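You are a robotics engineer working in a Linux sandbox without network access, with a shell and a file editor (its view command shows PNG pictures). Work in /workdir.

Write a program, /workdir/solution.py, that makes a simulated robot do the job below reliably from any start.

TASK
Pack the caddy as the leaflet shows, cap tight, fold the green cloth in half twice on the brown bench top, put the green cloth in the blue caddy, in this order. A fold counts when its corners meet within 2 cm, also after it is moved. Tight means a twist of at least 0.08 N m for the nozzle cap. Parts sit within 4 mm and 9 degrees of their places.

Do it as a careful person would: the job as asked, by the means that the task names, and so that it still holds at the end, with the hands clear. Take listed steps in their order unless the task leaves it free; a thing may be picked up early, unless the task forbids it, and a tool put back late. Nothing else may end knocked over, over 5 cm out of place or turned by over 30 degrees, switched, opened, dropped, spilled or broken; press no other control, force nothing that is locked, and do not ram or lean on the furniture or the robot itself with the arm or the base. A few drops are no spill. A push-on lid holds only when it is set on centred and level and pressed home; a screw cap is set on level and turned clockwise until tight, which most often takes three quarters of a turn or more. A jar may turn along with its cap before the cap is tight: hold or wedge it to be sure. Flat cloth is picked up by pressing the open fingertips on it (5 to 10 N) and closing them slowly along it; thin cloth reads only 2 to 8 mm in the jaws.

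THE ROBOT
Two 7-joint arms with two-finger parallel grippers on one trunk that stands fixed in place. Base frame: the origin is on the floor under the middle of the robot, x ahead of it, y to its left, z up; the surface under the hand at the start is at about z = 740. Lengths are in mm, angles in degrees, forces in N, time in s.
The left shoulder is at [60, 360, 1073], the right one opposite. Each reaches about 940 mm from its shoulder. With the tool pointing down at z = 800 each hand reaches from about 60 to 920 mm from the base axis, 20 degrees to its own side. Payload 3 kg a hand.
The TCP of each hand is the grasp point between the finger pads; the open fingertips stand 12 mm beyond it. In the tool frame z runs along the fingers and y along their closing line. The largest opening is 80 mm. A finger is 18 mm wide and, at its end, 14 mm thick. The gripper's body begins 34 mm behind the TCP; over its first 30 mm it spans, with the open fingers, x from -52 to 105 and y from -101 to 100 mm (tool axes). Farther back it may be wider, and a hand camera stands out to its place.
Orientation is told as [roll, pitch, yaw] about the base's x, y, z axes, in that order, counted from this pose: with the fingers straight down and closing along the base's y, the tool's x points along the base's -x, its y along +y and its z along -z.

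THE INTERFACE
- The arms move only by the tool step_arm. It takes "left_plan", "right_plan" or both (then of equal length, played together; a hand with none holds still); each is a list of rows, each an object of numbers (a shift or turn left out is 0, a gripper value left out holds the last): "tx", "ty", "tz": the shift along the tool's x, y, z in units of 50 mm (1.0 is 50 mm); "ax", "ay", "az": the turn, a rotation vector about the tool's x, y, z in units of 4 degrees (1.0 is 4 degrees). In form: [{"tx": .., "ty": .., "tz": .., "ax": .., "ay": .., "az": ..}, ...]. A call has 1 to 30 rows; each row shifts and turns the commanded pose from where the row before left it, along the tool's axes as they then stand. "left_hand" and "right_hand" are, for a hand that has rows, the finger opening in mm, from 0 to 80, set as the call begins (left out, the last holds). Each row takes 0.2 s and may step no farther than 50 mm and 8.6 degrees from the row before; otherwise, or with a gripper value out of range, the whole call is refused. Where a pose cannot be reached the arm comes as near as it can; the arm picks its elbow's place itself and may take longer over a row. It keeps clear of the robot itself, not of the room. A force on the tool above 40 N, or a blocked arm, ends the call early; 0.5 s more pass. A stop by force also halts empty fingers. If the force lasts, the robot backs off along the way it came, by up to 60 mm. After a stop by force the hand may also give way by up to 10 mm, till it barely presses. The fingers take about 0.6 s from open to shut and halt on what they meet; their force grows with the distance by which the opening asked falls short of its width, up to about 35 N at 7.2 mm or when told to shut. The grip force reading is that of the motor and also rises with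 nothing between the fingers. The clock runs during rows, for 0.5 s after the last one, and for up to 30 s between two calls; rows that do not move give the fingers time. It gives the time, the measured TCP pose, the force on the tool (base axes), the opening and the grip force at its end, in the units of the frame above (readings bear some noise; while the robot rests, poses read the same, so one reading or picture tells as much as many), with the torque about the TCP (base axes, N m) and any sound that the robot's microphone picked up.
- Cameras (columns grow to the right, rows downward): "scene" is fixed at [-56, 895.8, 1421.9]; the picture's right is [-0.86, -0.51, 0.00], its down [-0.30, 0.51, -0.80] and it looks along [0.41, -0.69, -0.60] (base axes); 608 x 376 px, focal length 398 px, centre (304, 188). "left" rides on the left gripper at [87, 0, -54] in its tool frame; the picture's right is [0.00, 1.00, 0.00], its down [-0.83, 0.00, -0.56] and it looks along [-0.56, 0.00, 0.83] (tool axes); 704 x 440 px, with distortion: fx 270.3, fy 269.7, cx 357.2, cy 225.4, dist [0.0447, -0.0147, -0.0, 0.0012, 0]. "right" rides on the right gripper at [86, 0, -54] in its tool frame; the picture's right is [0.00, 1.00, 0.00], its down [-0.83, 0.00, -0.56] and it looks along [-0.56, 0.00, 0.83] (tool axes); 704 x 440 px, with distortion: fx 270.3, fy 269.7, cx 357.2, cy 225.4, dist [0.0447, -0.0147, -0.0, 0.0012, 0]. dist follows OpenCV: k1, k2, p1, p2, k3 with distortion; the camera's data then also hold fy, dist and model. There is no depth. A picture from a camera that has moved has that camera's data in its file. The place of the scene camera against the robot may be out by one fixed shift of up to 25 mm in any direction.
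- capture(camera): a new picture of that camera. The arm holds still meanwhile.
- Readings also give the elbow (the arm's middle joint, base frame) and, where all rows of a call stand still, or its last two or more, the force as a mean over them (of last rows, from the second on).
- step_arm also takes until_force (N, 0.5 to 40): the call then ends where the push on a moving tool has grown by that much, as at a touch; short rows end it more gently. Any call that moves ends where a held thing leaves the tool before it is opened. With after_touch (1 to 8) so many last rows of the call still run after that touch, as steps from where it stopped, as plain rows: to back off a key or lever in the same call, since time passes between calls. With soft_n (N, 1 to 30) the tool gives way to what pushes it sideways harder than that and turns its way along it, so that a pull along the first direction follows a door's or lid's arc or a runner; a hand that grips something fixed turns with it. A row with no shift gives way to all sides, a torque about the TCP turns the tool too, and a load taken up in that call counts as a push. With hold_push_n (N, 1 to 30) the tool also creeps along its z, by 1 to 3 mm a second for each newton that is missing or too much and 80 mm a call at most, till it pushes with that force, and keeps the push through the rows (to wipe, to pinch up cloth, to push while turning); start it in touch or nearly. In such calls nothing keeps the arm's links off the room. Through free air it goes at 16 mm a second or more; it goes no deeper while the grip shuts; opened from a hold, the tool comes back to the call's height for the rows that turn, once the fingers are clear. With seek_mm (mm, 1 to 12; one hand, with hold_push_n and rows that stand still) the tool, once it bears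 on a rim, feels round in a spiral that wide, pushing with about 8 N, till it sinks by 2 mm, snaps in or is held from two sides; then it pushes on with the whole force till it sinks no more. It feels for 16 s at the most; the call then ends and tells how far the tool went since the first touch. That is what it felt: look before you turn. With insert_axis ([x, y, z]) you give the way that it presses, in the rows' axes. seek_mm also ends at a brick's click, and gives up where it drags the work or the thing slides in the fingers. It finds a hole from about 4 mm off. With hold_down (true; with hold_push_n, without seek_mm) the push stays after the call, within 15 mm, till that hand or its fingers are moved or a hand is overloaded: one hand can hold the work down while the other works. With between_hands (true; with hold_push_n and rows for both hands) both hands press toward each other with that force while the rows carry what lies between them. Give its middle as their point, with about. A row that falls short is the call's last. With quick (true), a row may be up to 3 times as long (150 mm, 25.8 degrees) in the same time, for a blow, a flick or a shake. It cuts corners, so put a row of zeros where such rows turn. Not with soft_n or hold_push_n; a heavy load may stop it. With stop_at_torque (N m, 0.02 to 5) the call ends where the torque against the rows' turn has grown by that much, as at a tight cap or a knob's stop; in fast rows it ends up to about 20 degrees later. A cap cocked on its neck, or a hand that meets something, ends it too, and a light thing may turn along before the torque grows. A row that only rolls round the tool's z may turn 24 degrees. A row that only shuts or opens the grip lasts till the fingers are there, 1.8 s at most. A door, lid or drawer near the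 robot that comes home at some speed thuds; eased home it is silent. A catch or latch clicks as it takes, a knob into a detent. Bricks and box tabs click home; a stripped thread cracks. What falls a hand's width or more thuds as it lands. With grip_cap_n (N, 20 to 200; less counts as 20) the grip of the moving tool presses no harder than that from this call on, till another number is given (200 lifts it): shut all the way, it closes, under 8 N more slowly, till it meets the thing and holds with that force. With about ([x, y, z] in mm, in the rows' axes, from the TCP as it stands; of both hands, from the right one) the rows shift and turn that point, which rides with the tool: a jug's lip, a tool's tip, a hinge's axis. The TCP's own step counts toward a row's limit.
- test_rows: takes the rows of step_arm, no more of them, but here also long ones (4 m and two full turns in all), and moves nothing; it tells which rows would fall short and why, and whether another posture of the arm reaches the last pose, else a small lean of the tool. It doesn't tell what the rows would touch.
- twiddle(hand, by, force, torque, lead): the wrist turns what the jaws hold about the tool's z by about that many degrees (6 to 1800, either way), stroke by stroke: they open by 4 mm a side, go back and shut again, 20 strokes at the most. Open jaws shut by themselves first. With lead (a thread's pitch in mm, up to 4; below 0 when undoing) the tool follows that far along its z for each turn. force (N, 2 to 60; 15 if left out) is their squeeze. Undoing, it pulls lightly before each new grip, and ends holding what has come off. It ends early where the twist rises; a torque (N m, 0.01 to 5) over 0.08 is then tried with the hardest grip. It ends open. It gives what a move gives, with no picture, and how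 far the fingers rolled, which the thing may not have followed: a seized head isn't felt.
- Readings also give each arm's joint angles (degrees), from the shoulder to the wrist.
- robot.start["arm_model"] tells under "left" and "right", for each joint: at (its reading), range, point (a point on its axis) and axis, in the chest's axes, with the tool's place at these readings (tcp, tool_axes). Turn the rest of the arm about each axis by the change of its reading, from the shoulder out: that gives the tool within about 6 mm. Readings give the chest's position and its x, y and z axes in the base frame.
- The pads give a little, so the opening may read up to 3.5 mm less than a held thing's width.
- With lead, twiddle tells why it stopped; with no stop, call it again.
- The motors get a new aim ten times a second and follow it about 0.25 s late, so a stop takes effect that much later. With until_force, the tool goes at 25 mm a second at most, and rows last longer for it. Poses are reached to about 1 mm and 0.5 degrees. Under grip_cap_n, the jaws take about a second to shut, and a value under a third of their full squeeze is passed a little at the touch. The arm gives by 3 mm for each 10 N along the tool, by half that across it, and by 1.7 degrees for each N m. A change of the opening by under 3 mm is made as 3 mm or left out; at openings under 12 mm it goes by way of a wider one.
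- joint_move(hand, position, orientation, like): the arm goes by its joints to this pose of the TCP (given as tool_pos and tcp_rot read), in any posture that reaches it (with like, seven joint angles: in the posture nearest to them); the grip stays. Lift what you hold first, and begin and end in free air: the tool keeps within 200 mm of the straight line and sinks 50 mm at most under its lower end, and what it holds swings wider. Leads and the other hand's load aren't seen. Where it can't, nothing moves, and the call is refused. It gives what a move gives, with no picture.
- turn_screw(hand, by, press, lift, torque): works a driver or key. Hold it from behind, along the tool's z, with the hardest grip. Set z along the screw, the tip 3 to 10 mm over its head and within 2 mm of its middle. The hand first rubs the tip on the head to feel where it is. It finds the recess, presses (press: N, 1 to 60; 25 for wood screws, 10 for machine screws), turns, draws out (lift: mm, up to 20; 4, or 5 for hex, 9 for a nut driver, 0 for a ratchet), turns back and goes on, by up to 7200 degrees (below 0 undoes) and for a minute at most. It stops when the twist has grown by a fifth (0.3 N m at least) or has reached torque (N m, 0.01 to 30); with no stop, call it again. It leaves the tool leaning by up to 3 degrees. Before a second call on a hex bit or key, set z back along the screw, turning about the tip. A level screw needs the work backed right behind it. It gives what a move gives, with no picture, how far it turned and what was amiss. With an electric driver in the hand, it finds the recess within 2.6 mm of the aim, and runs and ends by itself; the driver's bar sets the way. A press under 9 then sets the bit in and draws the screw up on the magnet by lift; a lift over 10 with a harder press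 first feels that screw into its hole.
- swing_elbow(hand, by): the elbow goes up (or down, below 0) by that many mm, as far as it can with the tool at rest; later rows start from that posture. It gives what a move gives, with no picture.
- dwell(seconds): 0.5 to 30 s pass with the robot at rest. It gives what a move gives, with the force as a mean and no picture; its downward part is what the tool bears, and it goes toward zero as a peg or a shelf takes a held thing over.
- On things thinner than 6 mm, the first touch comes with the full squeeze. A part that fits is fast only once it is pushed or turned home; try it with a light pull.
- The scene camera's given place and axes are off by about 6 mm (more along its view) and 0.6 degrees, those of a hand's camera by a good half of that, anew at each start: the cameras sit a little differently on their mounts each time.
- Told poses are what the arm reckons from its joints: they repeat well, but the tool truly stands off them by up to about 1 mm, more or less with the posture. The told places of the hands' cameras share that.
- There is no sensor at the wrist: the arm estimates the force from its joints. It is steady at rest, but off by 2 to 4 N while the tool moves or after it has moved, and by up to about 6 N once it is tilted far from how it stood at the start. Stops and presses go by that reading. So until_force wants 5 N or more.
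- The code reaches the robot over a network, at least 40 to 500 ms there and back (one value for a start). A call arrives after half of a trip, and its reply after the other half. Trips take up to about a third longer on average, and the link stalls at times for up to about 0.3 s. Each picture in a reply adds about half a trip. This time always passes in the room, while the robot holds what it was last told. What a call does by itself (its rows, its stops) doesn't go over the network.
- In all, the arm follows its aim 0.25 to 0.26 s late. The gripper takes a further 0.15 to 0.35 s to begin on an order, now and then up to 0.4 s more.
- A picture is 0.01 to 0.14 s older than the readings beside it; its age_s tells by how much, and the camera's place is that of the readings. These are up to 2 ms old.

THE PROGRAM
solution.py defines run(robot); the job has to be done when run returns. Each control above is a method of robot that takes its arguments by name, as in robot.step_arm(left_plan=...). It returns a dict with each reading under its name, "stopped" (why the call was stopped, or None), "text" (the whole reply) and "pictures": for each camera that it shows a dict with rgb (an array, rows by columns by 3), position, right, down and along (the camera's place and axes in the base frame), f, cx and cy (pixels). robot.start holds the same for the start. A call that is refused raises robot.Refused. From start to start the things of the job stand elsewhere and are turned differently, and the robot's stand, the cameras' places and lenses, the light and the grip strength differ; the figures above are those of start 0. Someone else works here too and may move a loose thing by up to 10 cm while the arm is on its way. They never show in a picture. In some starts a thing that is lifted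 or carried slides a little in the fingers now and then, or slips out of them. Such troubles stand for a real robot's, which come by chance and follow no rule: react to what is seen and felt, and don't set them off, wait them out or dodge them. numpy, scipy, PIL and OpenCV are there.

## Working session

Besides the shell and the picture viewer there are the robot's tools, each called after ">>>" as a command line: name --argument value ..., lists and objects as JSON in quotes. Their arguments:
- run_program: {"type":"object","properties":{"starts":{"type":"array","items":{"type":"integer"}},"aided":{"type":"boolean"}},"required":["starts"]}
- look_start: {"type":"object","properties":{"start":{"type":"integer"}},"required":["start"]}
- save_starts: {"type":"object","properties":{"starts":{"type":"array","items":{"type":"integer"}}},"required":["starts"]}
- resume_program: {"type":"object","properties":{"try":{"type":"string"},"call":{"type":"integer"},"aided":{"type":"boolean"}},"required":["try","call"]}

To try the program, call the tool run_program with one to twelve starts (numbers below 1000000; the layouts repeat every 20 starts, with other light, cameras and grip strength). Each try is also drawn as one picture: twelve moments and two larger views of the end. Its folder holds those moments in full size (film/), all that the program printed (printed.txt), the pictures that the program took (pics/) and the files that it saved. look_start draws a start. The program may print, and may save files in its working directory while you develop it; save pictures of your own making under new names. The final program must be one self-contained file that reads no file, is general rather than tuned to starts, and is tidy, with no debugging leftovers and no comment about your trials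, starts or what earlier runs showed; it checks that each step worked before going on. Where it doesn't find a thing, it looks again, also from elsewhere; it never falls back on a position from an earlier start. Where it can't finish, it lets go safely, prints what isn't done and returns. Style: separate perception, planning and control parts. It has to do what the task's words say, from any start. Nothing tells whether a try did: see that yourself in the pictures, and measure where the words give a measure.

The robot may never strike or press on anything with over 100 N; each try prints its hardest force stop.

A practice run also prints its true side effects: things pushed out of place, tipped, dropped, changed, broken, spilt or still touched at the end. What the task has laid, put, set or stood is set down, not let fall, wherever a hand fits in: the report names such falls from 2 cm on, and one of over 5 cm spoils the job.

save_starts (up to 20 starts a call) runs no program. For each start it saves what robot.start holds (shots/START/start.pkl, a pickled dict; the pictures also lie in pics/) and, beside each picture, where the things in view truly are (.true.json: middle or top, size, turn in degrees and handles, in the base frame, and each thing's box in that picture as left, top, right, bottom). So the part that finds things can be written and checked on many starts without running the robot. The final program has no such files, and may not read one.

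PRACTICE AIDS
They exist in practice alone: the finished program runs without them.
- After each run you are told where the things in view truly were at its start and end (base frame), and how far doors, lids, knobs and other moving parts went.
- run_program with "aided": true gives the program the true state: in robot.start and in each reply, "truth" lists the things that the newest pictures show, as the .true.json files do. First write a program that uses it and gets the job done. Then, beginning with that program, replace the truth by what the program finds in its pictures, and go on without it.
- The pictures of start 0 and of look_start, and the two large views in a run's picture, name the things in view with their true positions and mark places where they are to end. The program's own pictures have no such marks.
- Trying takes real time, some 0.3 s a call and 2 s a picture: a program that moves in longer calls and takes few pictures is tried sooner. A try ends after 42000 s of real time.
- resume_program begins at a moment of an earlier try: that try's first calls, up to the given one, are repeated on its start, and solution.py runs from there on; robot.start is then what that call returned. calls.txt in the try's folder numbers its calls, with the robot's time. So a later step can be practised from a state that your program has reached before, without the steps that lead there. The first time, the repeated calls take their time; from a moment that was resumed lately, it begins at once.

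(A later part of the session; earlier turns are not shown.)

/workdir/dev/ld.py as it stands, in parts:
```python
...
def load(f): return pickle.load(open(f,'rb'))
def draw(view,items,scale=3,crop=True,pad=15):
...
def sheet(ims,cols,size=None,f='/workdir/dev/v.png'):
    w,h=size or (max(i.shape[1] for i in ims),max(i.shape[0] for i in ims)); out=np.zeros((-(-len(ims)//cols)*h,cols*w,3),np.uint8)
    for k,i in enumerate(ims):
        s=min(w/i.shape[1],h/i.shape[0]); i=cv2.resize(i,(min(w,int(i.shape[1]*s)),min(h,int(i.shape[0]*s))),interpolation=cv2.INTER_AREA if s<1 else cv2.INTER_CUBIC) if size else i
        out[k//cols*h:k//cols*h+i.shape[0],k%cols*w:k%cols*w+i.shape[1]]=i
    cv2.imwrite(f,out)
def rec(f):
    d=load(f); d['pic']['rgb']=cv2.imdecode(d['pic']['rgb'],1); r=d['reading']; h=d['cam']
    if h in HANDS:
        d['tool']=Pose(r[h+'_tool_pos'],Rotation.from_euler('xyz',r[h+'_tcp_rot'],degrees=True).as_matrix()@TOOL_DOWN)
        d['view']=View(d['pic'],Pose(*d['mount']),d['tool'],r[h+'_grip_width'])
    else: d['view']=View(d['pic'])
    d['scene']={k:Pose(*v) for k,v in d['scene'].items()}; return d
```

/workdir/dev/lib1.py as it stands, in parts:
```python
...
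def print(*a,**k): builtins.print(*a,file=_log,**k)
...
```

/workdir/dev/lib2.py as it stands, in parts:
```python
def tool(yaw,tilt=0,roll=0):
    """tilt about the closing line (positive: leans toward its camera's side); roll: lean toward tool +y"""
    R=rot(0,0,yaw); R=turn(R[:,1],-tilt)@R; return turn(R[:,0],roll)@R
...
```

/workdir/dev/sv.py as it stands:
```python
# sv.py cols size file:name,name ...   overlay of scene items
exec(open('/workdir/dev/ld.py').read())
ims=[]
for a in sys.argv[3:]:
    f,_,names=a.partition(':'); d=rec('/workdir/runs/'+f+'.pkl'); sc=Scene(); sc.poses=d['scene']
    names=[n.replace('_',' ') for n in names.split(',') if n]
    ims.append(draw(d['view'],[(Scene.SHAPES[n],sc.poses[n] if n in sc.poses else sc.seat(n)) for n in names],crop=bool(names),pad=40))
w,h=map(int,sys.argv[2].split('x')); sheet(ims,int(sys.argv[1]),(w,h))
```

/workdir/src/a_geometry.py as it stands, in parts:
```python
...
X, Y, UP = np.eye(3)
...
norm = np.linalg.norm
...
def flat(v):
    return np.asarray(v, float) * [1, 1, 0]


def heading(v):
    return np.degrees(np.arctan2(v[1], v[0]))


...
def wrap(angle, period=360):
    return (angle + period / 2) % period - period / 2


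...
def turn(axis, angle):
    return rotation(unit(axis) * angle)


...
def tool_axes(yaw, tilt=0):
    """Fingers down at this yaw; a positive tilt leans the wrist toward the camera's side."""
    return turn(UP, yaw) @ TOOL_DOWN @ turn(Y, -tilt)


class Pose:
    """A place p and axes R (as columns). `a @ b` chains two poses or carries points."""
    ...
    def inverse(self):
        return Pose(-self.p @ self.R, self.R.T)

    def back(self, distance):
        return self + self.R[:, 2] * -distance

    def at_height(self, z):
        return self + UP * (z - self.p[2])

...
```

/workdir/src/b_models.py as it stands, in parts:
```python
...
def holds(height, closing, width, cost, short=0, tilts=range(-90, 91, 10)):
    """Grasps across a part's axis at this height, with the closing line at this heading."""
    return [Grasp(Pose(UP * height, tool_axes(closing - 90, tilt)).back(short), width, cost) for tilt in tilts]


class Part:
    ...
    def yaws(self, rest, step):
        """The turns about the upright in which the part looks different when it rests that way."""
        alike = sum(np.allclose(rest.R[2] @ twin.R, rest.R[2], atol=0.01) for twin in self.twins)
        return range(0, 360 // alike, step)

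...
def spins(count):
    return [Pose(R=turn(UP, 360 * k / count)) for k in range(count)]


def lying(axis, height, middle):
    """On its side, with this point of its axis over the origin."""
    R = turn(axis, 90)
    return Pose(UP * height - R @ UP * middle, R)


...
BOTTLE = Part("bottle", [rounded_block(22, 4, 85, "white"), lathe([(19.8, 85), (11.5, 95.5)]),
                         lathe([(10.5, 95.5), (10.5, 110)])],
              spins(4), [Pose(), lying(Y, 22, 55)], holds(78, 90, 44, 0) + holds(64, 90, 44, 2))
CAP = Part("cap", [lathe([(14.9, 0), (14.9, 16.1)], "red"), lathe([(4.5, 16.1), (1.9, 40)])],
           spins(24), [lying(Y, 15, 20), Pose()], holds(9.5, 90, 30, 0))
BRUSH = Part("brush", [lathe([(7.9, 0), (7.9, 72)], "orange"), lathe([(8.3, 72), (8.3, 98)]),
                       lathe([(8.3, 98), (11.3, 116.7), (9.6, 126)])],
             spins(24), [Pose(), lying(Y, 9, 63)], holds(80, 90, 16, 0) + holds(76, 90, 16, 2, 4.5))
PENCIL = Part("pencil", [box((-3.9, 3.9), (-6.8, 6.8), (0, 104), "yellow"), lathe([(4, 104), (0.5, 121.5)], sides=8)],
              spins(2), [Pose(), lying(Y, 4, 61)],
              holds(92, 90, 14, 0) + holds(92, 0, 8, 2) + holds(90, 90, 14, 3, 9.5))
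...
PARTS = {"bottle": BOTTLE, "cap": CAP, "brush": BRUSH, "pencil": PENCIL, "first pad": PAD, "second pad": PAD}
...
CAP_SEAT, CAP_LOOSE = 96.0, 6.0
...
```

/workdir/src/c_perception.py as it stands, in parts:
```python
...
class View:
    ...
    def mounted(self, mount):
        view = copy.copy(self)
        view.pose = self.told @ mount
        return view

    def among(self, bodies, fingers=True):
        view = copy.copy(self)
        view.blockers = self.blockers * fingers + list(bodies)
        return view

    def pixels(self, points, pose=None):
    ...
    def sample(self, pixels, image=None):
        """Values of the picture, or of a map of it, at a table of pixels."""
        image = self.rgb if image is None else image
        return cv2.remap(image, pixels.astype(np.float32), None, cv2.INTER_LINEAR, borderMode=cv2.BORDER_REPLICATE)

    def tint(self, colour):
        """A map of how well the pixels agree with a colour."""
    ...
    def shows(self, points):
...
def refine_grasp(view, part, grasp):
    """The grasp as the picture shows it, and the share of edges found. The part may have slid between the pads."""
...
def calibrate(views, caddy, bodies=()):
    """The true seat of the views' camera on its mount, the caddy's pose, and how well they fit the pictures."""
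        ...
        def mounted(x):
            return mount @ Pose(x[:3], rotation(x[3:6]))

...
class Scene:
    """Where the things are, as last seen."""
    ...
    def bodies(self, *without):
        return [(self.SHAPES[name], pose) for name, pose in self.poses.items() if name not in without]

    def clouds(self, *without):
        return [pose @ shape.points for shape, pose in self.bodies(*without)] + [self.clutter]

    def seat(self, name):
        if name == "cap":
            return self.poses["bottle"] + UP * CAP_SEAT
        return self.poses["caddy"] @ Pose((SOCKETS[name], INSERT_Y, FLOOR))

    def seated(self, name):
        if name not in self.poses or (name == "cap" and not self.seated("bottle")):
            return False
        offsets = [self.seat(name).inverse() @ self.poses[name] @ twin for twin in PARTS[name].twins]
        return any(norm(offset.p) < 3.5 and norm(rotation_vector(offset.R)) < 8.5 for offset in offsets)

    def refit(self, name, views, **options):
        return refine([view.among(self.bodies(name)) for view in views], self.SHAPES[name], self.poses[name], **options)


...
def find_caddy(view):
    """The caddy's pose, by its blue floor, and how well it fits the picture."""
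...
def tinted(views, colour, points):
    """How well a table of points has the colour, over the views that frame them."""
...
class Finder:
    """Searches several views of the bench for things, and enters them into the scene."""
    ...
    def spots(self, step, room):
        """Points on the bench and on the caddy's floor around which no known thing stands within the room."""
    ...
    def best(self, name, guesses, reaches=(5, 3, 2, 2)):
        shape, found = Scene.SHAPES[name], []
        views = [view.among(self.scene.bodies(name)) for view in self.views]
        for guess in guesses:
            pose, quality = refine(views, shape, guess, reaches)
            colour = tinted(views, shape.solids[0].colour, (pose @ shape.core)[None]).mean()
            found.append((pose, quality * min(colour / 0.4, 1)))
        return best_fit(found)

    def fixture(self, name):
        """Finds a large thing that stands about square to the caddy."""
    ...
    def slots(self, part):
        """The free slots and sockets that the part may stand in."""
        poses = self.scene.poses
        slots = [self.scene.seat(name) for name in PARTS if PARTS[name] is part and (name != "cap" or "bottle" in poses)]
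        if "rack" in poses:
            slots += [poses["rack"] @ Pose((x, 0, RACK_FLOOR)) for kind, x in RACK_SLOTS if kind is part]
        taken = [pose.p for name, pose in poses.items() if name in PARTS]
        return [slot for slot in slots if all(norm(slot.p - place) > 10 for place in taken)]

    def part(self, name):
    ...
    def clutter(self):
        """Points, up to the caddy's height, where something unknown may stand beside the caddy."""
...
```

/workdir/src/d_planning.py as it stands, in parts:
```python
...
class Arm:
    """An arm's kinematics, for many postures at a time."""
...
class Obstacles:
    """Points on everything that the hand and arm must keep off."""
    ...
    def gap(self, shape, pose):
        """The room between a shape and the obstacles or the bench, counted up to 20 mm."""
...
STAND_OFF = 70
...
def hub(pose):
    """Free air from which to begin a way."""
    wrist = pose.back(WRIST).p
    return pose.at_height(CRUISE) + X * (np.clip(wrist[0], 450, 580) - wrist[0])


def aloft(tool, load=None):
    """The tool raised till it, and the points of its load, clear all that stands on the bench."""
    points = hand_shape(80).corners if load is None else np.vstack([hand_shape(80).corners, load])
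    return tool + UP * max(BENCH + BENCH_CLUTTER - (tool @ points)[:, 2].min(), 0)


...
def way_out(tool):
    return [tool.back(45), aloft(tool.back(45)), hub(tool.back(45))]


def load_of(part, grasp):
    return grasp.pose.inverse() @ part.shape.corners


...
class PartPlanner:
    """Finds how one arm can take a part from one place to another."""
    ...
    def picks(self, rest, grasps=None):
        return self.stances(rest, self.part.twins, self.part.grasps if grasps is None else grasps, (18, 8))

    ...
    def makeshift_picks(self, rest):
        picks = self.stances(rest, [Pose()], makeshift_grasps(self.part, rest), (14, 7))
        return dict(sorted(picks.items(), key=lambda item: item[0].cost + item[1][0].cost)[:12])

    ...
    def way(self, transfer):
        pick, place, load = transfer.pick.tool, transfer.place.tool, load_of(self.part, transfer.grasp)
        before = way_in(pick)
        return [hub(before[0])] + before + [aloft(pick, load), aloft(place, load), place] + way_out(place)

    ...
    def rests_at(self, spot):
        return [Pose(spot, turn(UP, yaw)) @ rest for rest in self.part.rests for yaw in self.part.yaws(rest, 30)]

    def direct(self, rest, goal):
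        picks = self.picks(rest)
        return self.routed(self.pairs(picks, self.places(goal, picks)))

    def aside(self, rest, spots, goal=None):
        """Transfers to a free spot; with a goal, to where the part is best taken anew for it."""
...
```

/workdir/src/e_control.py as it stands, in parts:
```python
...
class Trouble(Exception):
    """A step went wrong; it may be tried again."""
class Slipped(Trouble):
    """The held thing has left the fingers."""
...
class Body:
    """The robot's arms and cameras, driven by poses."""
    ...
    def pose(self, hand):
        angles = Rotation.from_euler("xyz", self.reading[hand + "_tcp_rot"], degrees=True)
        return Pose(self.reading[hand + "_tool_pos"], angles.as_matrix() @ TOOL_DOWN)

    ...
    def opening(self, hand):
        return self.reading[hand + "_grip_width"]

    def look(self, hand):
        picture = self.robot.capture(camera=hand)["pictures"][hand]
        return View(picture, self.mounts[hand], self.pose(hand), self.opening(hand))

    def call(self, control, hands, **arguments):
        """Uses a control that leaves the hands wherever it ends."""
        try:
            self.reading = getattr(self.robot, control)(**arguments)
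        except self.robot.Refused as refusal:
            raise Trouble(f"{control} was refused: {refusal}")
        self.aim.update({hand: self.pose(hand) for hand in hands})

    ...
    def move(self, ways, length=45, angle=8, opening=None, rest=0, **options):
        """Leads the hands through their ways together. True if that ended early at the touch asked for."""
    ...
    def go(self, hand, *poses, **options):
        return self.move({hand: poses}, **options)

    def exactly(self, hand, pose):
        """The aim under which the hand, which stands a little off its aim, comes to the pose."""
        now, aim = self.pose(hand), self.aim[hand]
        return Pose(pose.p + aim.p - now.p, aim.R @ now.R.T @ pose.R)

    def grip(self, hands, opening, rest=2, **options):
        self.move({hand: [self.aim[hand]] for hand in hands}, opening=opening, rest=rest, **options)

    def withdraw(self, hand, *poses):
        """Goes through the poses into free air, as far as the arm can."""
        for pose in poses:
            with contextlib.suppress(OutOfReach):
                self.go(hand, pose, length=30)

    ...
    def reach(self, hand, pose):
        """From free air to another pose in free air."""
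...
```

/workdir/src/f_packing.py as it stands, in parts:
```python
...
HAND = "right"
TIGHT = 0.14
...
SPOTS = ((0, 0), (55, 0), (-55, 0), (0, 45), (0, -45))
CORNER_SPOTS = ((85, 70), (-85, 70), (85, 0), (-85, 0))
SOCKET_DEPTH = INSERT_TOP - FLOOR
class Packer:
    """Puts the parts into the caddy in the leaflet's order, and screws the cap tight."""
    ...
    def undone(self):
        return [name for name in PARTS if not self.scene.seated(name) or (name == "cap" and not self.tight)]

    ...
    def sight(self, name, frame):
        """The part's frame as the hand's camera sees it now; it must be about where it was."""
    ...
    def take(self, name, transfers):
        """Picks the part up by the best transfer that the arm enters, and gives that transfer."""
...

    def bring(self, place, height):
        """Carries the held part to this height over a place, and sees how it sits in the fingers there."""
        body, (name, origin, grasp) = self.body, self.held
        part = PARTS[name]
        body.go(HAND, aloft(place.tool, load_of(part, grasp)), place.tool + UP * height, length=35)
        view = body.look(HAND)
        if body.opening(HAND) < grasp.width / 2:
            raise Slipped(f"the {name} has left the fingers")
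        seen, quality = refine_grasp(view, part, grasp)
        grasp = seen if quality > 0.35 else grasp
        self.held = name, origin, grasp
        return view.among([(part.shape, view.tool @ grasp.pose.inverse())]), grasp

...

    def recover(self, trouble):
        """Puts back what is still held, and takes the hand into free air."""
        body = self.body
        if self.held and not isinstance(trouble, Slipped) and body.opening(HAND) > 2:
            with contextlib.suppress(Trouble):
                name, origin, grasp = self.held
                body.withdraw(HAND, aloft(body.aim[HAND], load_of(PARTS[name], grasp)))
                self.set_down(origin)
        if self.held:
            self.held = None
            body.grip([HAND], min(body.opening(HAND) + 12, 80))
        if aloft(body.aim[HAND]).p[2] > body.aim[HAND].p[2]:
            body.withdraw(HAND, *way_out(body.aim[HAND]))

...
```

```bash
cd /workdir
grep -h 'enter brush' runs/037_start21[035]/log.txt | cut -c1-150; grep -n ' pic v' runs/037_start210/log.txt | sed -n '34,42p' | cut -c1-70
cat > dev/t10.py <<'EOF'
exec(open('/workdir/dev/ld.py').read())
ims=[]
for f in ('037_start212/v032','037_start212/v035'):
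    d=rec('/workdir/runs/'+f+'.pkl'); g=[g for g in PENCIL.grasps if g.width==14 and g.cost==0 and abs(g.pose.R[2,2]+1)<1e-3][0]
    ims.append(draw(d['view'],[(PENCIL.shape,d['tool']@g.pose.inverse())],scale=4,pad=25)); ims.append(ims[-1]*0); 
    im=draw(d['view'],[(PENCIL.shape,d['tool']@g.pose.inverse())],scale=4,pad=25); 
    e=d['view'].pixels(d['tool']@g.pose.inverse()@PENCIL.shape.corners); lo=(e.min(0)-25).astype(int).clip(0); hi=(e.max(0)+25).astype(int)
    ims[-1]=cv2.resize(d['pic']['rgb'][lo[1]:hi[1],lo[0]:hi[0],::-1],None,fx=4,fy=4,interpolation=cv2.INTER_CUBIC)
sheet(ims,4,(340,700))
EOF
python3 dev/t10.py
```

```text
enter brush [ 602.7 -418.7  744.3]/[-1.6  0.1] q0.62 err [-0.2  1.2 -0.7] true [603.0, -420.0, 808.0] yaw -90.0 tilt 0 [0.0s]
enter brush [ 605.2 -318.5  745.2]/[-132.7    0.2] q0.25 err [ 0.2  1.3 -0.8] true [605.0, -320.0, 809.0] yaw -149.0 tilt 0 [0.0s]
enter brush [ 605.  -318.9  745.4]/[-0.8  0. ] q0.37 err [ 0.   1.1 -0.6] true [605.0, -320.0, 809.0] yaw -149.0 tilt 0 [0.0s]
enter brush [ 604.9 -318.6  745.2]/[1.9 0. ] q0.26 err [-0.1  1.4 -0.8] true [605.0, -320.0, 809.0] yaw -149.0 tilt 0 [0.0s]
enter brush [ 605.  -318.8  745.1]/[-0.6  0. ] q0.36 err [ 0.1  1.2 -0.9] true [605.0, -320.0, 809.0] yaw -149.0 tilt 0 [0.0s]
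enter brush [ 604.7 -318.6  745.2]/[3.1 0. ] q0.26 err [-0.3  1.4 -0.8] true [605.0, -320.0, 809.0] yaw -149.0 tilt 0 [0.0s]
enter brush [ 604.9 -318.8  745.3]/[0.7 0. ] q0.35 err [-0.   1.3 -0.7] true [605.0, -320.0, 809.0] yaw -149.0 tilt 0 [0.0s]
enter brush [ 605.  -318.7  745.5]/[2.5 0. ] q0.28 err [-0.   1.3 -0.5] true [605.0, -320.0, 809.0] yaw -149.0 tilt 0 [0.0s]
enter brush [ 605.  -318.7  745.5]/[0.3 0. ] q0.36 err [ 0.   1.3 -0.5] true [605.0, -320.0, 809.0] yaw -149.0 tilt 0 [0.0s]
enter brush [ 605.1 -318.5  745. ]/[2. 0.] q0.29 err [ 0.1  1.5 -1. ] true [605.0, -320.0, 809.0] yaw -149.0 tilt 0 [0.0s]
enter brush [ 605.  -318.7  745.3]/[-3.2  0. ] q0.37 err [ 0.1  1.3 -0.7] true [605.0, -320.0, 809.0] yaw -149.0 tilt 0 [0.0s]
enter brush [ 605.3 -318.6  745.6]/[2.5 0. ] q0.26 err [ 0.3  1.4 -0.4] true [605.0, -320.0, 809.0] yaw -149.0 tilt 0 [0.0s]
enter brush [ 605.  -318.6  745.2]/[0.8 0. ] q0.38 err [ 0.   1.4 -0.8] true [605.0, -320.0, 809.0] yaw -149.0 tilt 0 [0.0s]
enter brush [ 605.3 -318.8  745.1]/[2.1 0. ] q0.27 err [ 0.3  1.2 -0.9] true [605.0, -320.0, 809.0] yaw -149.0 tilt 0 [0.0s]
enter brush [ 605.1 -318.8  745.3]/[0.4 0. ] q0.38 err [ 0.1  1.2 -0.7] true [605.0, -320.0, 809.0] yaw -149.0 tilt 0 [0.0s]
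enter brush [ 602.6 -369.9  745.1]/[2.5 0.1] q0.66 err [-0.3  0.1  0.1] true [603.0, -370.0, 808.0] yaw -90.0 tilt 0 [0.0s]
enter brush [ 606.  -270.1  745.5]/[1.9 0. ] q0.28 err [-0.  -0.1 -0.5] true [606.0, -270.0, 809.0] yaw 87.0 tilt 0 [0.0s]
enter brush [ 605.8 -270.2  745.5]/[2.3 0.1] q0.40 err [-0.1 -0.2 -0.5] true [606.0, -270.0, 809.0] yaw 87.0 tilt 0 [0.0s]
enter brush [ 605.8 -270.1  745.4]/[-0.8  0. ] q0.27 err [-0.1 -0.  -0.6] true [606.0, -270.0, 809.0] yaw 87.0 tilt 0 [0.0s]
enter brush [ 605.9 -270.3  745.5]/[0.8 0.1] q0.42 err [-0.1 -0.3 -0.5] true [606.0, -270.0, 809.0] yaw 87.0 tilt 0 [0.0s]
enter brush [ 603.  -269.   744.8]/[2.6 0.1] q0.65 err [ 0.   1.  -0.2] true [603.0, -270.0, 808.0] yaw -90.0 tilt 0 [0.0s]
enter brush [ 605.4 -169.6  745.8]/[1.1 0. ] q0.20 err [ 0.4  0.4 -0.2] true [605.0, -170.0, 809.0] yaw 178.0 tilt 0 [0.0s]
enter brush [ 605.4 -169.7  746. ]/[2.2 0. ] q0.35 err [ 0.4  0.3 -0. ] true [605.0, -170.0, 809.0] yaw 178.0 tilt 0 [0.0s]
enter brush [ 605.4 -169.8  746. ]/[-0.7  0. ] q0.20 err [0.4 0.2 0. ] true [605.0, -170.0, 809.0] yaw 178.0 tilt 0 [0.0s]
enter brush [ 605.4 -169.9  746.1]/[5.2 0. ] q0.35 err [0.4 0.2 0.1] true [605.0, -170.0, 809.0] yaw 178.0 tilt 0 [0.0s]
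enter brush [ 605.5 -169.9  746. ]/[3.9 0. ] q0.21 err [ 0.5  0.1 -0. ] true [605.0, -170.0, 809.0] yaw 178.0 tilt 0 [0.0s]
enter brush [ 605.6 -169.8  745.9]/[0.4 0. ] q0.35 err [ 0.6  0.3 -0.1] true [605.0, -170.0, 809.0] yaw 178.0 tilt 0 [0.0s]
enter brush [ 605.4 -169.7  746. ]/[0.6 0. ] q0.19 err [0.4 0.3 0. ] true [605.0, -170.0, 809.0] yaw 178.0 tilt 0 [0.0s]
enter brush [ 605.5 -169.7  745.8]/[0.9 0. ] q0.33 err [ 0.5  0.3 -0.2] true [605.0, -170.0, 809.0] yaw 178.0 tilt 0 [0.0s]
enter brush [ 605.4 -169.5  746. ]/[1.9 0. ] q0.20 err [0.5 0.5 0. ] true [605.0, -170.0, 809.0] yaw 178.0 tilt 0 [0.0s]
enter brush [ 605.3 -169.6  746. ]/[3.7 0. ] q0.34 err [0.4 0.4 0. ] true [605.0, -170.0, 809.0] yaw 178.0 tilt 0 [0.0s]
enter brush [ 605.4 -169.8  746.1]/[-2.7  0. ] q0.19 err [0.4 0.2 0.1] true [605.0, -170.0, 809.0] yaw 178.0 tilt 0 [0.0s]
enter brush [ 605.3 -169.7  745.8]/[3.1 0. ] q0.32 err [ 0.4  0.3 -0.2] true [605.0, -170.0, 809.0] yaw 178.0 tilt 0 [0.0s]
enter brush [ 605.4 -169.8  746. ]/[4.4 0. ] q0.22 err [0.4 0.2 0. ] true [605.0, -170.0, 809.0] yaw 178.0 tilt 0 [0.0s]
enter brush [ 605.4 -169.8  745.8]/[2.3 0. ] q0.35 err [ 0.5  0.2 -0.2] true [605.0, -170.0, 809.0] yaw 178.0 tilt 0 [0.0s]
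210:   #144 pic v033 survey>look_from>look
212:   #146 pic v034 survey>look_from>look
214:   #148 pic v035 survey>look_from>look
225:   #150 pic v036 survey>look_from>look
227:   #152 pic v037 survey>look_from>look
229:   #154 pic v038 survey>look_from>look
231:   #156 pic v039 survey>look_from>look
244:   #159 pic v040 survey>overview>look_from>look
246:   #161 pic v041 survey>look_from>look
```

View /workdir/dev/v.png

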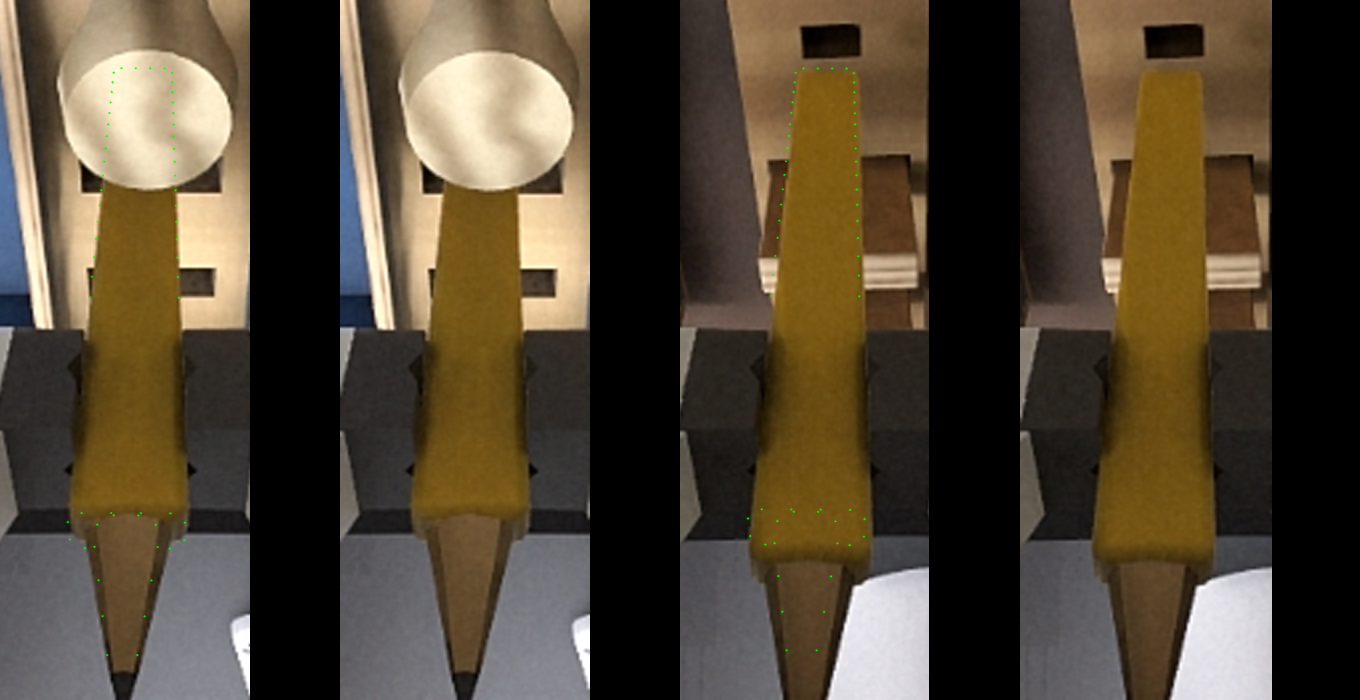

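```bash
cd /workdir && egrep '^enter|^==|^aside|^direct|^!!' runs/037_start219/log.txt | sed -E 's/ +/ /g' | cut -c1-140 | head -24; python3 dev/sv.py 2 700x440 037_start219/v001 037_start219/v004
```

```text
enter rack [ 488. -369.4 740.3]/[0. 0.1] q0.77 [0.0s]
enter leaflet [ 807.1 -190.6 739.8]/[4.9 0. ] q0.47 [0.0s]
enter bottle [ 735. -357.9 739.9]/[60.6 0. ] q0.68 err [-0. 0.1 -0.1] true [735.0, -358.0, 795.0] yaw -120.0 tilt 0 [0.0s]
enter cap [ 544.3 -409.2 754.6]/[-34. 90.] q0.73 err [-0.1 0.6 -0.4] true [561.0, -421.0, 755.0] yaw -34.0 tilt 90 [0.0s]
enter brush [ 553.1 -369.1 745. ]/[0.2 0.1] q0.64 err [0.2 0.9 0. ] true [553.0, -370.0, 808.0] yaw -90.0 tilt 0 [0.0s]
enter pencil [ 507.2 -369.5 745.1]/[0.8 0.1] q0.68 err [ 0.2 0.5 -0.1] true [507.0, -370.0, 806.0] yaw -90.0 tilt 0 [0.0s]
enter first pad [ 382.6 -421.2 739.3]/[66. 0.] q0.78 err [-0.4 0.8 -0.7] true [383.0, -422.0, 770.0] yaw 156.0 tilt 0 [0.0s]
enter second pad [ 727.9 -294.3 739.7]/[72.3 0. ] q0.74 err [ 0.9 0.7 -0.3] true [727.0, -295.0, 770.0] yaw -18.0 tilt 0 [0.0s]
aside n12 c7 w44/62 (150,-40) (150,-40) rows True [2.0s]
== TAKE bottle
aside n14 c7 w44/62 (150,-40) (150,-40) rows True [2.9s]
== TAKE bottle
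aside n14 c7 w44/62 (150,-40) (150,-40) rows True [2.0s]
== TAKE bottle
aside n14 c7 w44/62 (150,-40) (150,-40) rows True [2.4s]
== TAKE bottle
aside n14 c7 w44/62 (150,-40) (150,-40) rows True [2.2s]
== TAKE bottle
aside n14 c7 w44/62 (150,-40) (150,-40) rows True [2.4s]
== TAKE bottle
aside n14 c7 w44/62 (150,-40) (150,-40) rows True [2.4s]
== TAKE bottle
aside n14 c7 w44/62 (150,-40) (150,-40) rows True [2.8s]
== TAKE bottle
```

View /workdir/dev/v.png

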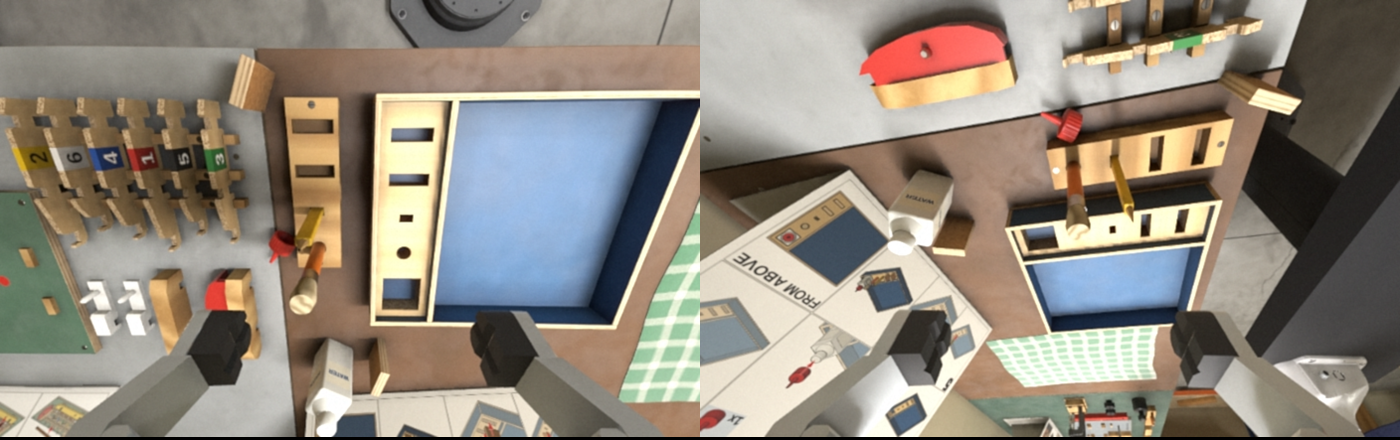

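```bash
cd /workdir && cat dev/t1.py dev/truth.py dev/t7.py
```

```text
exec(open('/workdir/dev/ld.py').read())
exec(open('/workdir/dev/truth.py').read())
d=lambda T:'(%d,%d)'%(wrap(heading(T.R[:,1])-90),round(np.degrees(np.arctan2(-T.R[2,0],-T.R[2,2]))))
for n in map(int,sys.argv[1:]):
    st=load(f'shots/{n}/start.pkl'); W=layout(n); arm=Arm(st,'right'); now=np.array(st['right_joint angles']); tool=Pose(st['right_tool_pos'],tool_axes(0)); out=[]
    for name,part in PARTS.items():
        if name not in os.environ.get('P','bottle cap first pad second pad'):
            if name!='cap' and not os.environ.get('EARLY'): W[name]=W['caddy']@Pose((SOCKETS[name],INSERT_Y,FLOOR))
            continue
        cl=[W['caddy']@CADDY.points,W['rack']@RACK.points,W['leaflet']@LEAFLET.points]+[W[k]@PARTS[k].shape.points for k in PARTS if k!=name]
        seat=W['caddy']@Pose((SOCKETS[name],INSERT_Y,FLOOR)) if name!='cap' else W['bottle']+UP*96
        s=name[:3]+':'
        if name=='cap': seat=W['caddy']@Pose((SOCKETS['bottle'],INSERT_Y,FLOOR+96))
        for k in range(3):
            t=time.time(); pl=PartPlanner(arm,now,tool,Obstacles(cl),part); P=pl.direct(W[name],seat); direct=True
            if not P or P[0].cost>30: P=pl.aside(W[name],[W['caddy']@(COMPARTMENT+o) for o in ([0,0,0],[55,0,0],[-55,0,0],[0,45,0],[0,-45,0])],seat); direct=False
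            if not P: s+='NONE'; break
            p=P[0]; s+=' c%d w%d/%d%s%s %.0fs'%(p.cost,p.grasp.width,p.pick.opening,d(p.pick.tool),d(p.place.tool),time.time()-t)
            if direct: break
            s+=' >>'; W[name]=p.place.frame
        W[name]=seat; out.append(s)
    print(n,' | '.join(out[1:] if ' c0' in out[0] or ' c1 ' in out[0] else out),flush=True)
import json,glob
LAY=[(420,-60),(570,-110),(570,-110),(520,-110),(470,-160),(520,-160),(520,-60),(470,-210),(520,-110),(520,-210),(570,-210),(570,-210),(470,-110),(570,-160),(620,-160),(570,-60),(470,-110),(520,-210),(470,-110),(520,-160)]
NAMES={'square bottle':BOTTLE,'nozzle cap':CAP,'round brush':BRUSH,'flat pencil':PENCIL,'clamp pad':PAD}
def true_pose(t):
    part=NAMES[t['name']]; c=np.array(t['centre']); 
    if t['tilt']<45: R=turn(UP,t['yaw']+90)
    else: R=turn(UP,t['yaw'])@turn(Y,t['tilt'])
    return Pose(c-R@part.middle,R)
def layout(n):
    T={}; cx,cy=LAY[n%20]
    for f in glob.glob(f'/workdir/shots/{n%20}/pics/*.true.json'):
        t=json.load(open(f)); t=t if isinstance(t,list) else t.get('things',t)
        for x in t: T[(x['name'],tuple(x.get('centre',())))]=x
    W={'caddy':Pose((cx,cy,740)),'rack':Pose((cx-32,cy-210,740))}; pads=['first pad','second pad']
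    for (name,c),x in sorted(T.items()):
        if name in NAMES: W[pads.pop() if name=='clamp pad' else NAMES[name].name]=true_pose(x)
        if name=='leaflet': W['leaflet']=Pose((c[0]-96.5,c[1],740))
    W.setdefault('leaflet',Pose((cx+290,cy+36,740))); W.setdefault('brush',Pose((cx+33,cy-210,745))); W.setdefault('pencil',Pose((cx-13,cy-210,745)))
    return W
exec(open('/workdir/dev/ld.py').read())
exec(open('/workdir/dev/truth.py').read())
_e=Finder.enter; Q={}
def ent(s,name,pose,q,least): Q[name]=q; return _e(s,name,pose,q,least)
Finder.enter=ent; ims=[]
for a in sys.argv[1:]:
    a=glob.glob(f'runs/*_start{a}')[-1] if a.isdigit() else 'runs/'+a; n=int(a.split('start')[1]); t=time.time()
    W=layout(n); views=[rec(f'{a}/v00{k}.pkl')['view'] for k in range(0,5)]
    c,q0=find_caddy(views[0]); c=c if q0>.6 else W['caddy']
    m,caddy,q=calibrate(views,c); views=[v.mounted(m) for v in views]; sc=Scene(); sc.poses['caddy']=caddy; F=Finder(sc,views); out=[]
    for name in ['rack','leaflet',*PARTS]:
        ok=F.part(name) if name in PARTS else F.fixture(name)
        if not ok: out.append('%s MISSING %.2f'%(name,Q[name])); continue
        mid=PARTS[name].middle if name in PARTS else vec(0,0,0); e=min((sc.poses[name]@mid-W[k]@mid for k in W if PARTS.get(k,k)==PARTS.get(name,name)),key=norm)
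        out.append('%s %.2f %.1f'%(name[:3],Q[name],norm(e)))
    cl=F.clutter(); print(n,'%.2f %.2f'%(q0,q),' | '.join(out),len(cl),'%.0fs'%(time.time()-t),flush=True)
    im=draw(views[1],sc.bodies(),1,False)
    for u,z in zip(views[1].pixels(cl),cl[:,2]): cv2.circle(im,tuple(map(int,u)),0,(255,0,255) if z>770 else (255,255,0))
    ims.append(im)
sheet(ims[:4],2,f='dev/v%s.png'%os.environ.get('O',''))
import resource; print("MB",resource.getrusage(0).ru_maxrss/1e3)
```

```bash
cd /workdir && cat > dev/t11.py <<'EOF'
exec(open('/workdir/dev/ld.py').read())
a='runs/037_start219'; st=load('shots/19/start.pkl'); arm=Arm(st,'right'); now=np.array(st['right_joint angles']); tool=Pose(st['right_tool_pos'],tool_axes(0))
d5=rec(a+'/v005.pkl'); views=[rec(f'{a}/v00{k}.pkl')['view'].mounted(Pose(*d5['mount'])) for k in range(5)]
sc=Scene(); sc.poses=d5['scene']; cl=Finder(sc,views).clutter()
d=lambda T:'(%d,%d)'%(wrap(heading(T.R[:,1])-90),round(np.degrees(np.arctan2(-T.R[2,0],-T.R[2,2]))))
for nm,c,wo in (('none',cl[:0],()),('clutter',cl,()),('nobrush',cl,('brush',))):
    sc.clutter=c; pl=PartPlanner(arm,now,tool,Obstacles(sc.clouds('cap','bottle',*wo)),CAP)
    for P in (pl.picks(sc.poses['cap']),pl.makeshift_picks(sc.poses['cap'])):
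        L=sorted([(round(s.cost),round(g.width),s.opening,d(s.tool),round(s.tool.p[2])) for g,ss in P.items() for s in ss]); print(nm,len(L),L[:5])
im=draw(views[4],sc.bodies(),2,False)
for u,z in zip(views[4].pixels(cl),cl[:,2]): cv2.circle(im,tuple(map(int,u*2)),0,(255,0,255) if z>770 else (255,255,0))
near=cl[norm((cl-sc.poses['cap']@CAP.middle)[:,:2],axis=1)<50]; print(len(near),np.unique(near.round()[:,:2],axis=0)[::6].tolist())
cv2.imwrite('dev/v.png',im[:500,200:1200])
EOF
python3 dev/t11.py
```

```text
none 0 []
none 2 [(9, 43, 57, '(80,15)', 753), (10, 43, 57, '(80,30)', 752)]
clutter 0 []
clutter 0 []
nobrush 0 []
nobrush 10 [(5, 32, 46, '(-80,0)', 761), (5, 32, 46, '(100,0)', 761), (7, 32, 46, '(-80,0)', 754), (7, 32, 46, '(100,0)', 754), (9, 43, 57, '(-100,-15)', 753)]
0 []
```

View /workdir/dev/v.png

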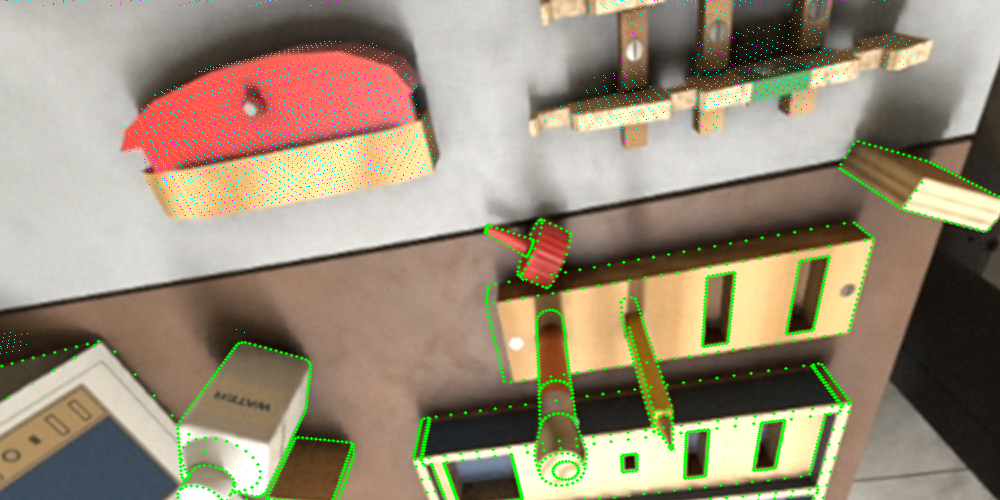

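```bash
cd /workdir && python3 - <<'EOF'
def sub(f,a,b):
    s=open(f).read(); assert s.count(a)==1,(f,a,s.count(a)); open(f,'w').write(s.replace(a,b))
B,C,D,E,F=['src/%s.py'%n for n in('b_models','c_perception','d_planning','e_control','f_packing')]
sub(B,'''spins(24), [lying(Y, 15, 20), Pose()], holds(9.5, 90, 30, 0))''','''spins(24), [lying(Y, 15, 20), Pose()],
           holds(9.5, 90, 30, 0, tilts=[*range(-70, -10, 10), *range(20, 80, 10)])
           + holds(9.5, 90, 30, 5, tilts=(-90, -80, -10, 0, 10, 80, 90)))''')
sub(B,'''spins(24), [Pose(), lying(Y, 9, 63)]''','''spins(24), [lying(Y, 9, 63)]''')
sub(B,'''spins(2), [Pose(), lying(Y, 4, 61)]''','''spins(2), [lying(Y, 4, 61)]''')
sub(C,'''            colour = tinted(views, shape.solids[0].colour, (pose @ shape.core)[None]).mean()
            found.append((pose, quality * min(colour / 0.4, 1)))''','''            core, colour = pose @ shape.core, shape.solids[0].colour
            tints = [view.sample(view.pixels(core[None]), view.tint(colour))[0, view.shows(core)] for view in views]
            found.append((pose, quality * min(sum(map(sum, tints)) / (sum(map(len, tints)) + 3) / 0.4, 1)))''')
sub(C,'''        if name == "cap":
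            return self.poses["bottle"] + UP * CAP_SEAT
''','''        if name == "cap":
            return (self.poses["bottle"] if self.seated("bottle") else self.seat("bottle")) + UP * CAP_SEAT
''')
sub(C,'''    def refit(self, name, views, **options):''','''    def shift_caddy(self, pose):
        """Gives the caddy a new pose, along with the parts that sit in it."""
        shift = pose @ self.poses["caddy"].inverse()
        for name in ["caddy", *filter(self.seated, PARTS)]:
            self.poses[name] = shift @ self.poses[name]

    def refit(self, name, views, **options):''')
sub(C,'''        slots = [self.scene.seat(name) for name in PARTS if PARTS[name] is part and (name != "cap" or "bottle" in poses)]
''','''        slots = [self.scene.seat(name) for name in PARTS if PARTS[name] is part]
        if part is CAP:
            slots += [slots[0] + UP * CAP_LOOSE * share for share in (0.5, 1)]
''')
sub(D,'''        return [Pose(spot, turn(UP, yaw)) @ rest for rest in self.part.rests for yaw in self.part.yaws(rest, 30)]''',
'''        """The ways in which the part can lie at a spot with room all round."""
        stops = [Pose(spot, turn(UP, yaw)) @ rest for rest in self.part.rests for yaw in self.part.yaws(rest, 30)]
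        return [stop for stop in stops if self.obstacles.gap(self.part.shape, stop + UP * 10) > 7]''')
sub(E,'''        self.move({hand: [self.aim[hand]] for hand in hands}, opening=opening, rest=rest, **options)
''','''        """Sets the fingers. A jolt as they meet a thing stops the call, so it is given once more."""
        try:
            self.move({hand: [self.aim[hand]] for hand in hands}, opening=opening, rest=rest, **options)
        except Trouble:
            self.move({hand: [self.aim[hand]] for hand in hands}, opening=opening, rest=rest, **options)
''')
s=open(F).read()
a=s.index('    def bring(self'); b=s.index('    def recover(self')
s=s[:a]+'''    def bring(self, place):
        """Carries the held part over a place, and sees how it sits in the fingers there."""
        body, (name, origin, grasp) = self.body, self.held
        body.go(HAND, aloft(place.tool, load_of(PARTS[name], grasp)), length=35)
        view = body.look(HAND)
        if body.opening(HAND) < grasp.width / 2:
            raise Slipped(f"the {name} has left the fingers")
        seen, quality = refine_grasp(view, PARTS[name], grasp)
        grasp = seen if quality > 0.35 else grasp
        self.held = name, origin, grasp
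        return view, grasp

    def follow_caddy(self, view):
        """Sights the caddy past the held part; it must be about where it was."""
        name, _, grasp = self.held
        held = PARTS[name].shape, view.tool @ grasp.pose.inverse()
        seen, quality = self.scene.refit("caddy", [view.among([held])])
        if quality < 0.45:
            raise Trouble("the caddy is not where it was")
        self.scene.shift_caddy(seen)

    def let_go(self, name, frame, opening):
        """Leaves the part in this frame and takes the hand away; gives a picture taken on the way."""
        body = self.body
        body.grip([HAND], opening)
        self.held, self.scene.poses[name], tool = None, frame, body.aim[HAND]
        if name == "cap" and self.cap_on_neck():
            # The ribbed cap can cling to a pad; rocking the open hand sheds it.
            body.go(HAND, tool @ Pose(R=turn(Y, 28 if tool.R[2, 0] < 0.25 else -28)), tool, angle=5)
        out = way_out(tool)
        body.go(HAND, out[0], length=12)
        view = body.look(HAND)
        body.withdraw(HAND, *out[1:])
        return view

    def set_down(self, place, in_caddy=False):
        view, grasp = self.bring(place)
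        if in_caddy:
            self.follow_caddy(view)
        tool = place.frame @ grasp.pose
        self.body.go(HAND, tool + UP * 30, length=25)
        self.body.go(HAND, tool + UP * 5, length=4, until_force=6)
        self.body.go(HAND, tool + UP * -1, length=1.5, until_force=6)
        self.let_go(self.held[0], place.frame, place.opening)

    def set_aside(self, name, transfers):
        self.set_down(self.take(name, transfers).place, in_caddy=True)

    def aim_at(self, name, place, twin, height):
        """Holds the part at this height over its seat, and gives its frame and the tool's pose at the seat."""
        view, grasp = self.bring(place)
        self.follow_caddy(view)
        self.body.go(HAND, self.scene.seat(name) @ twin @ grasp.pose + UP * height, length=25)
        self.follow_caddy(self.body.look(HAND))
        return self.scene.seat(name) @ twin, self.scene.seat(name) @ twin @ grasp.pose

    def insert(self, name, transfers):
        body, place = self.body, self.take(name, transfers).place
        twin = self.scene.seat(name).inverse() @ place.frame
        for _ in range(3):
            frame, tool = self.aim_at(name, place, twin, SOCKET_DEPTH + 22)
            body.go(HAND, body.exactly(HAND, tool + UP * (SOCKET_DEPTH + 5)), length=8)
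            aim = body.exactly(HAND, tool)
            if body.go(HAND, aim + UP * (SOCKET_DEPTH + 4), aim + UP * (SOCKET_DEPTH - 7), length=1.5, until_force=6):
                body.call("step_arm", [HAND], **{HAND + "_plan": [{}] * 3}, hold_push_n=8, seek_mm=4,
                          insert_axis=(tool.R.T @ -UP).tolist())
                aim = body.aim[HAND].at_height(aim.p[2])
            if 1.5 < body.pose(HAND).p[2] - tool.p[2] < SOCKET_DEPTH - 2:
                body.go(HAND, aim + UP * 0.3, length=2.5, until_force=8)
            if body.pose(HAND).p[2] - tool.p[2] < SOCKET_DEPTH - 10:
                return self.check_seat(name, self.let_go(name, frame, place.opening))
            body.go(HAND, body.aim[HAND] + UP * 25, length=8)
        raise Trouble(f"the {name} does not go in")

    def check_seat(self, name, view):
        if self.scene.refit(name, [view], spread=(1, 1, 0.7, 1, 1, 2))[1] < 0.4:
            raise Trouble(f"the {name} does not show in its seat")

    def cap_on_neck(self):
        return norm(self.scene.poses["cap"].p - self.scene.seat("cap").p) < CAP_LOOSE + 4

    def set_on(self, name, transfers):
        """Sets the cap on the bottle's neck."""
        body, place, neck = self.body, self.take(name, transfers).place, BOTTLE.height - CAP_SEAT
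        frame, tool = self.aim_at(name, place, self.scene.seat(name).inverse() @ place.frame, neck + 15)
        body.go(HAND, body.exactly(HAND, tool + UP * (neck + 4)), length=6)
        body.go(HAND, body.exactly(HAND, tool), length=1.2, until_force=5)
        self.check_seat(name, self.let_go(name, frame + UP * CAP_LOOSE, place.opening))

    def tighten(self):
        """Takes the cap from above, and turns it till it is tight and down on the neck."""
        body, scene = self.body, self.scene
        tool = Pose(scene.poses["cap"].p + UP * 15, tool_axes(0))
        body.reach(HAND, hub(tool))
        body.go(HAND, tool.back(STAND_OFF), opening=44, length=30)
        cap = self.sight("cap", scene.poses["cap"])
        tool = body.exactly(HAND, tool + flat(cap.p - tool.p))
        if body.go(HAND, tool.back(35), tool, length=6, until_force=12):
            raise Trouble("the hand met something on its way to the cap")
        body.call("twiddle", [HAND], hand=HAND, by=1040, force=15, torque=TIGHT, lead=3)
        self.tight = "rose to the torque" in body.reading["text"]
        self.check_seat("cap", self.let_go("cap", scene.seat("cap"), 46))

    def boxed_in(self, name, *without):
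        planner, rest = self.planner(name, *without), self.scene.poses[name]
        return not planner.picks(rest) and not planner.makeshift_picks(rest)

    def bottle_would_bar_cap(self):
        scene, bottle = self.scene, self.scene.poses["bottle"]
        scene.poses["bottle"] = scene.seat("bottle")
        barred = self.boxed_in("cap")
        scene.poses["bottle"] = bottle
        return barred

    def make_room(self, name):
        """Sets aside a loose part that stands in the way of the hand."""
        scene, loose = self.scene, [other for other in self.undone() if other != name]
        for others in [*itertools.combinations(loose, 1), *itertools.combinations(loose, 2)]:
            for other in () if self.boxed_in(name, *others) else others:
                transfers = self.planner(other).aside(scene.poses[other], self.spots(CORNER_SPOTS), scene.seat(other))
                if transfers:
                    return self.set_aside(other, transfers)
        raise Trouble(f"the hand finds no way to take the {name}")

    def step(self, name):
        """Does the next thing that is needed to get the part into its seat."""
        if name == "cap" and self.cap_on_neck():
            return self.tighten()
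        early = name == "bottle" and self.bottle_would_bar_cap()
        name = "cap" if early else name
        if self.boxed_in(name):
            return self.make_room(name)
        planner, rest, goal = self.planner(name), self.scene.poses[name], self.scene.seat(name)
        transfers = [] if early else planner.direct(rest, goal)
        if not transfers or transfers[0].cost > 30:
            others = planner.aside(rest, self.spots(SPOTS), goal)
            if others and (not transfers or others[0].cost + 15 < transfers[0].cost):
                return self.set_aside(name, others)
        (self.set_on if name == "cap" else self.insert)(name, transfers)

'''+s[b:]
s=s.replace("CORNER_SPOTS = ((85, 70), (-85, 70), (85, 0), (-85, 0))","CORNER_SPOTS = ((85, 70), (-85, 70), (0, 75), (85, 0), (-85, 0))")
open(F,'w').write(s)
EOF
cat > dev/t11.py <<'EOF'
exec(open('/workdir/dev/ld.py').read())
# dry run of the packing plan on recorded surveys
d=lambda T:'(%d,%d)'%(wrap(heading(T.R[:,1])-90),round(np.degrees(np.arctan2(-T.R[2,0],-T.R[2,2]))))
class R: pass
for a in sys.argv[1:]:
    a=sorted(glob.glob(f'runs/03[67]_start{a}'))[-1]; n=int(a.split('start')[1]); r=R(); r.start=load('shots/%d/start.pkl'%(n%20)); t=time.time()
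    views=[rec(f'{a}/v00{k}.pkl')['view'] for k in range(5)]
    m,caddy,q=calibrate(views,find_caddy(views[0])[0]); sc=Scene(); sc.poses['caddy']=caddy; F=Finder(sc,[v.mounted(m) for v in views])
    ok=[F.part(name) if name in PARTS else F.fixture(name) for name in ['rack','leaflet',*PARTS]]; sc.clutter=F.clutter()
    P=Packer(Body(r),sc); out=[]
    def show(k,name,T):
        p=T[0]; out.append('%s%s c%d w%d%s%s'%(k,name[:3],p.cost,p.grasp.width,d(p.pick.tool),d(p.place.tool))) if k or p.cost>14 else None; sc.poses[name]=p.place.frame
    P.set_aside=lambda n,T:show('>>',n,T); P.insert=P.set_on=lambda n,T:show('',n,T); P.tighten=lambda:setattr(P,'tight',True)
    try:
        for _ in range(14):
            if P.undone(): P.step(P.undone()[0])
    except Exception as e: out.append('FAIL '+repr(e))
    print(n,all(ok),P.undone(),' | '.join(out),'%.0fs'%(time.time()-t),flush=True)
EOF
(python3 dev/t11.py 219 200 201 202 203 204 205 206 207 > /tmp/a.txt 2>&1 &  python3 dev/t11.py 208 209 210 211 212 213 214 215 216 > /tmp/b.txt 2>&1; wait); cat /tmp/a.txt /tmp/b.txt
```

```text
Still running in the background as job /tmp/bash_jobs.1000/90d6fbad0e20 (pid 13069).
```

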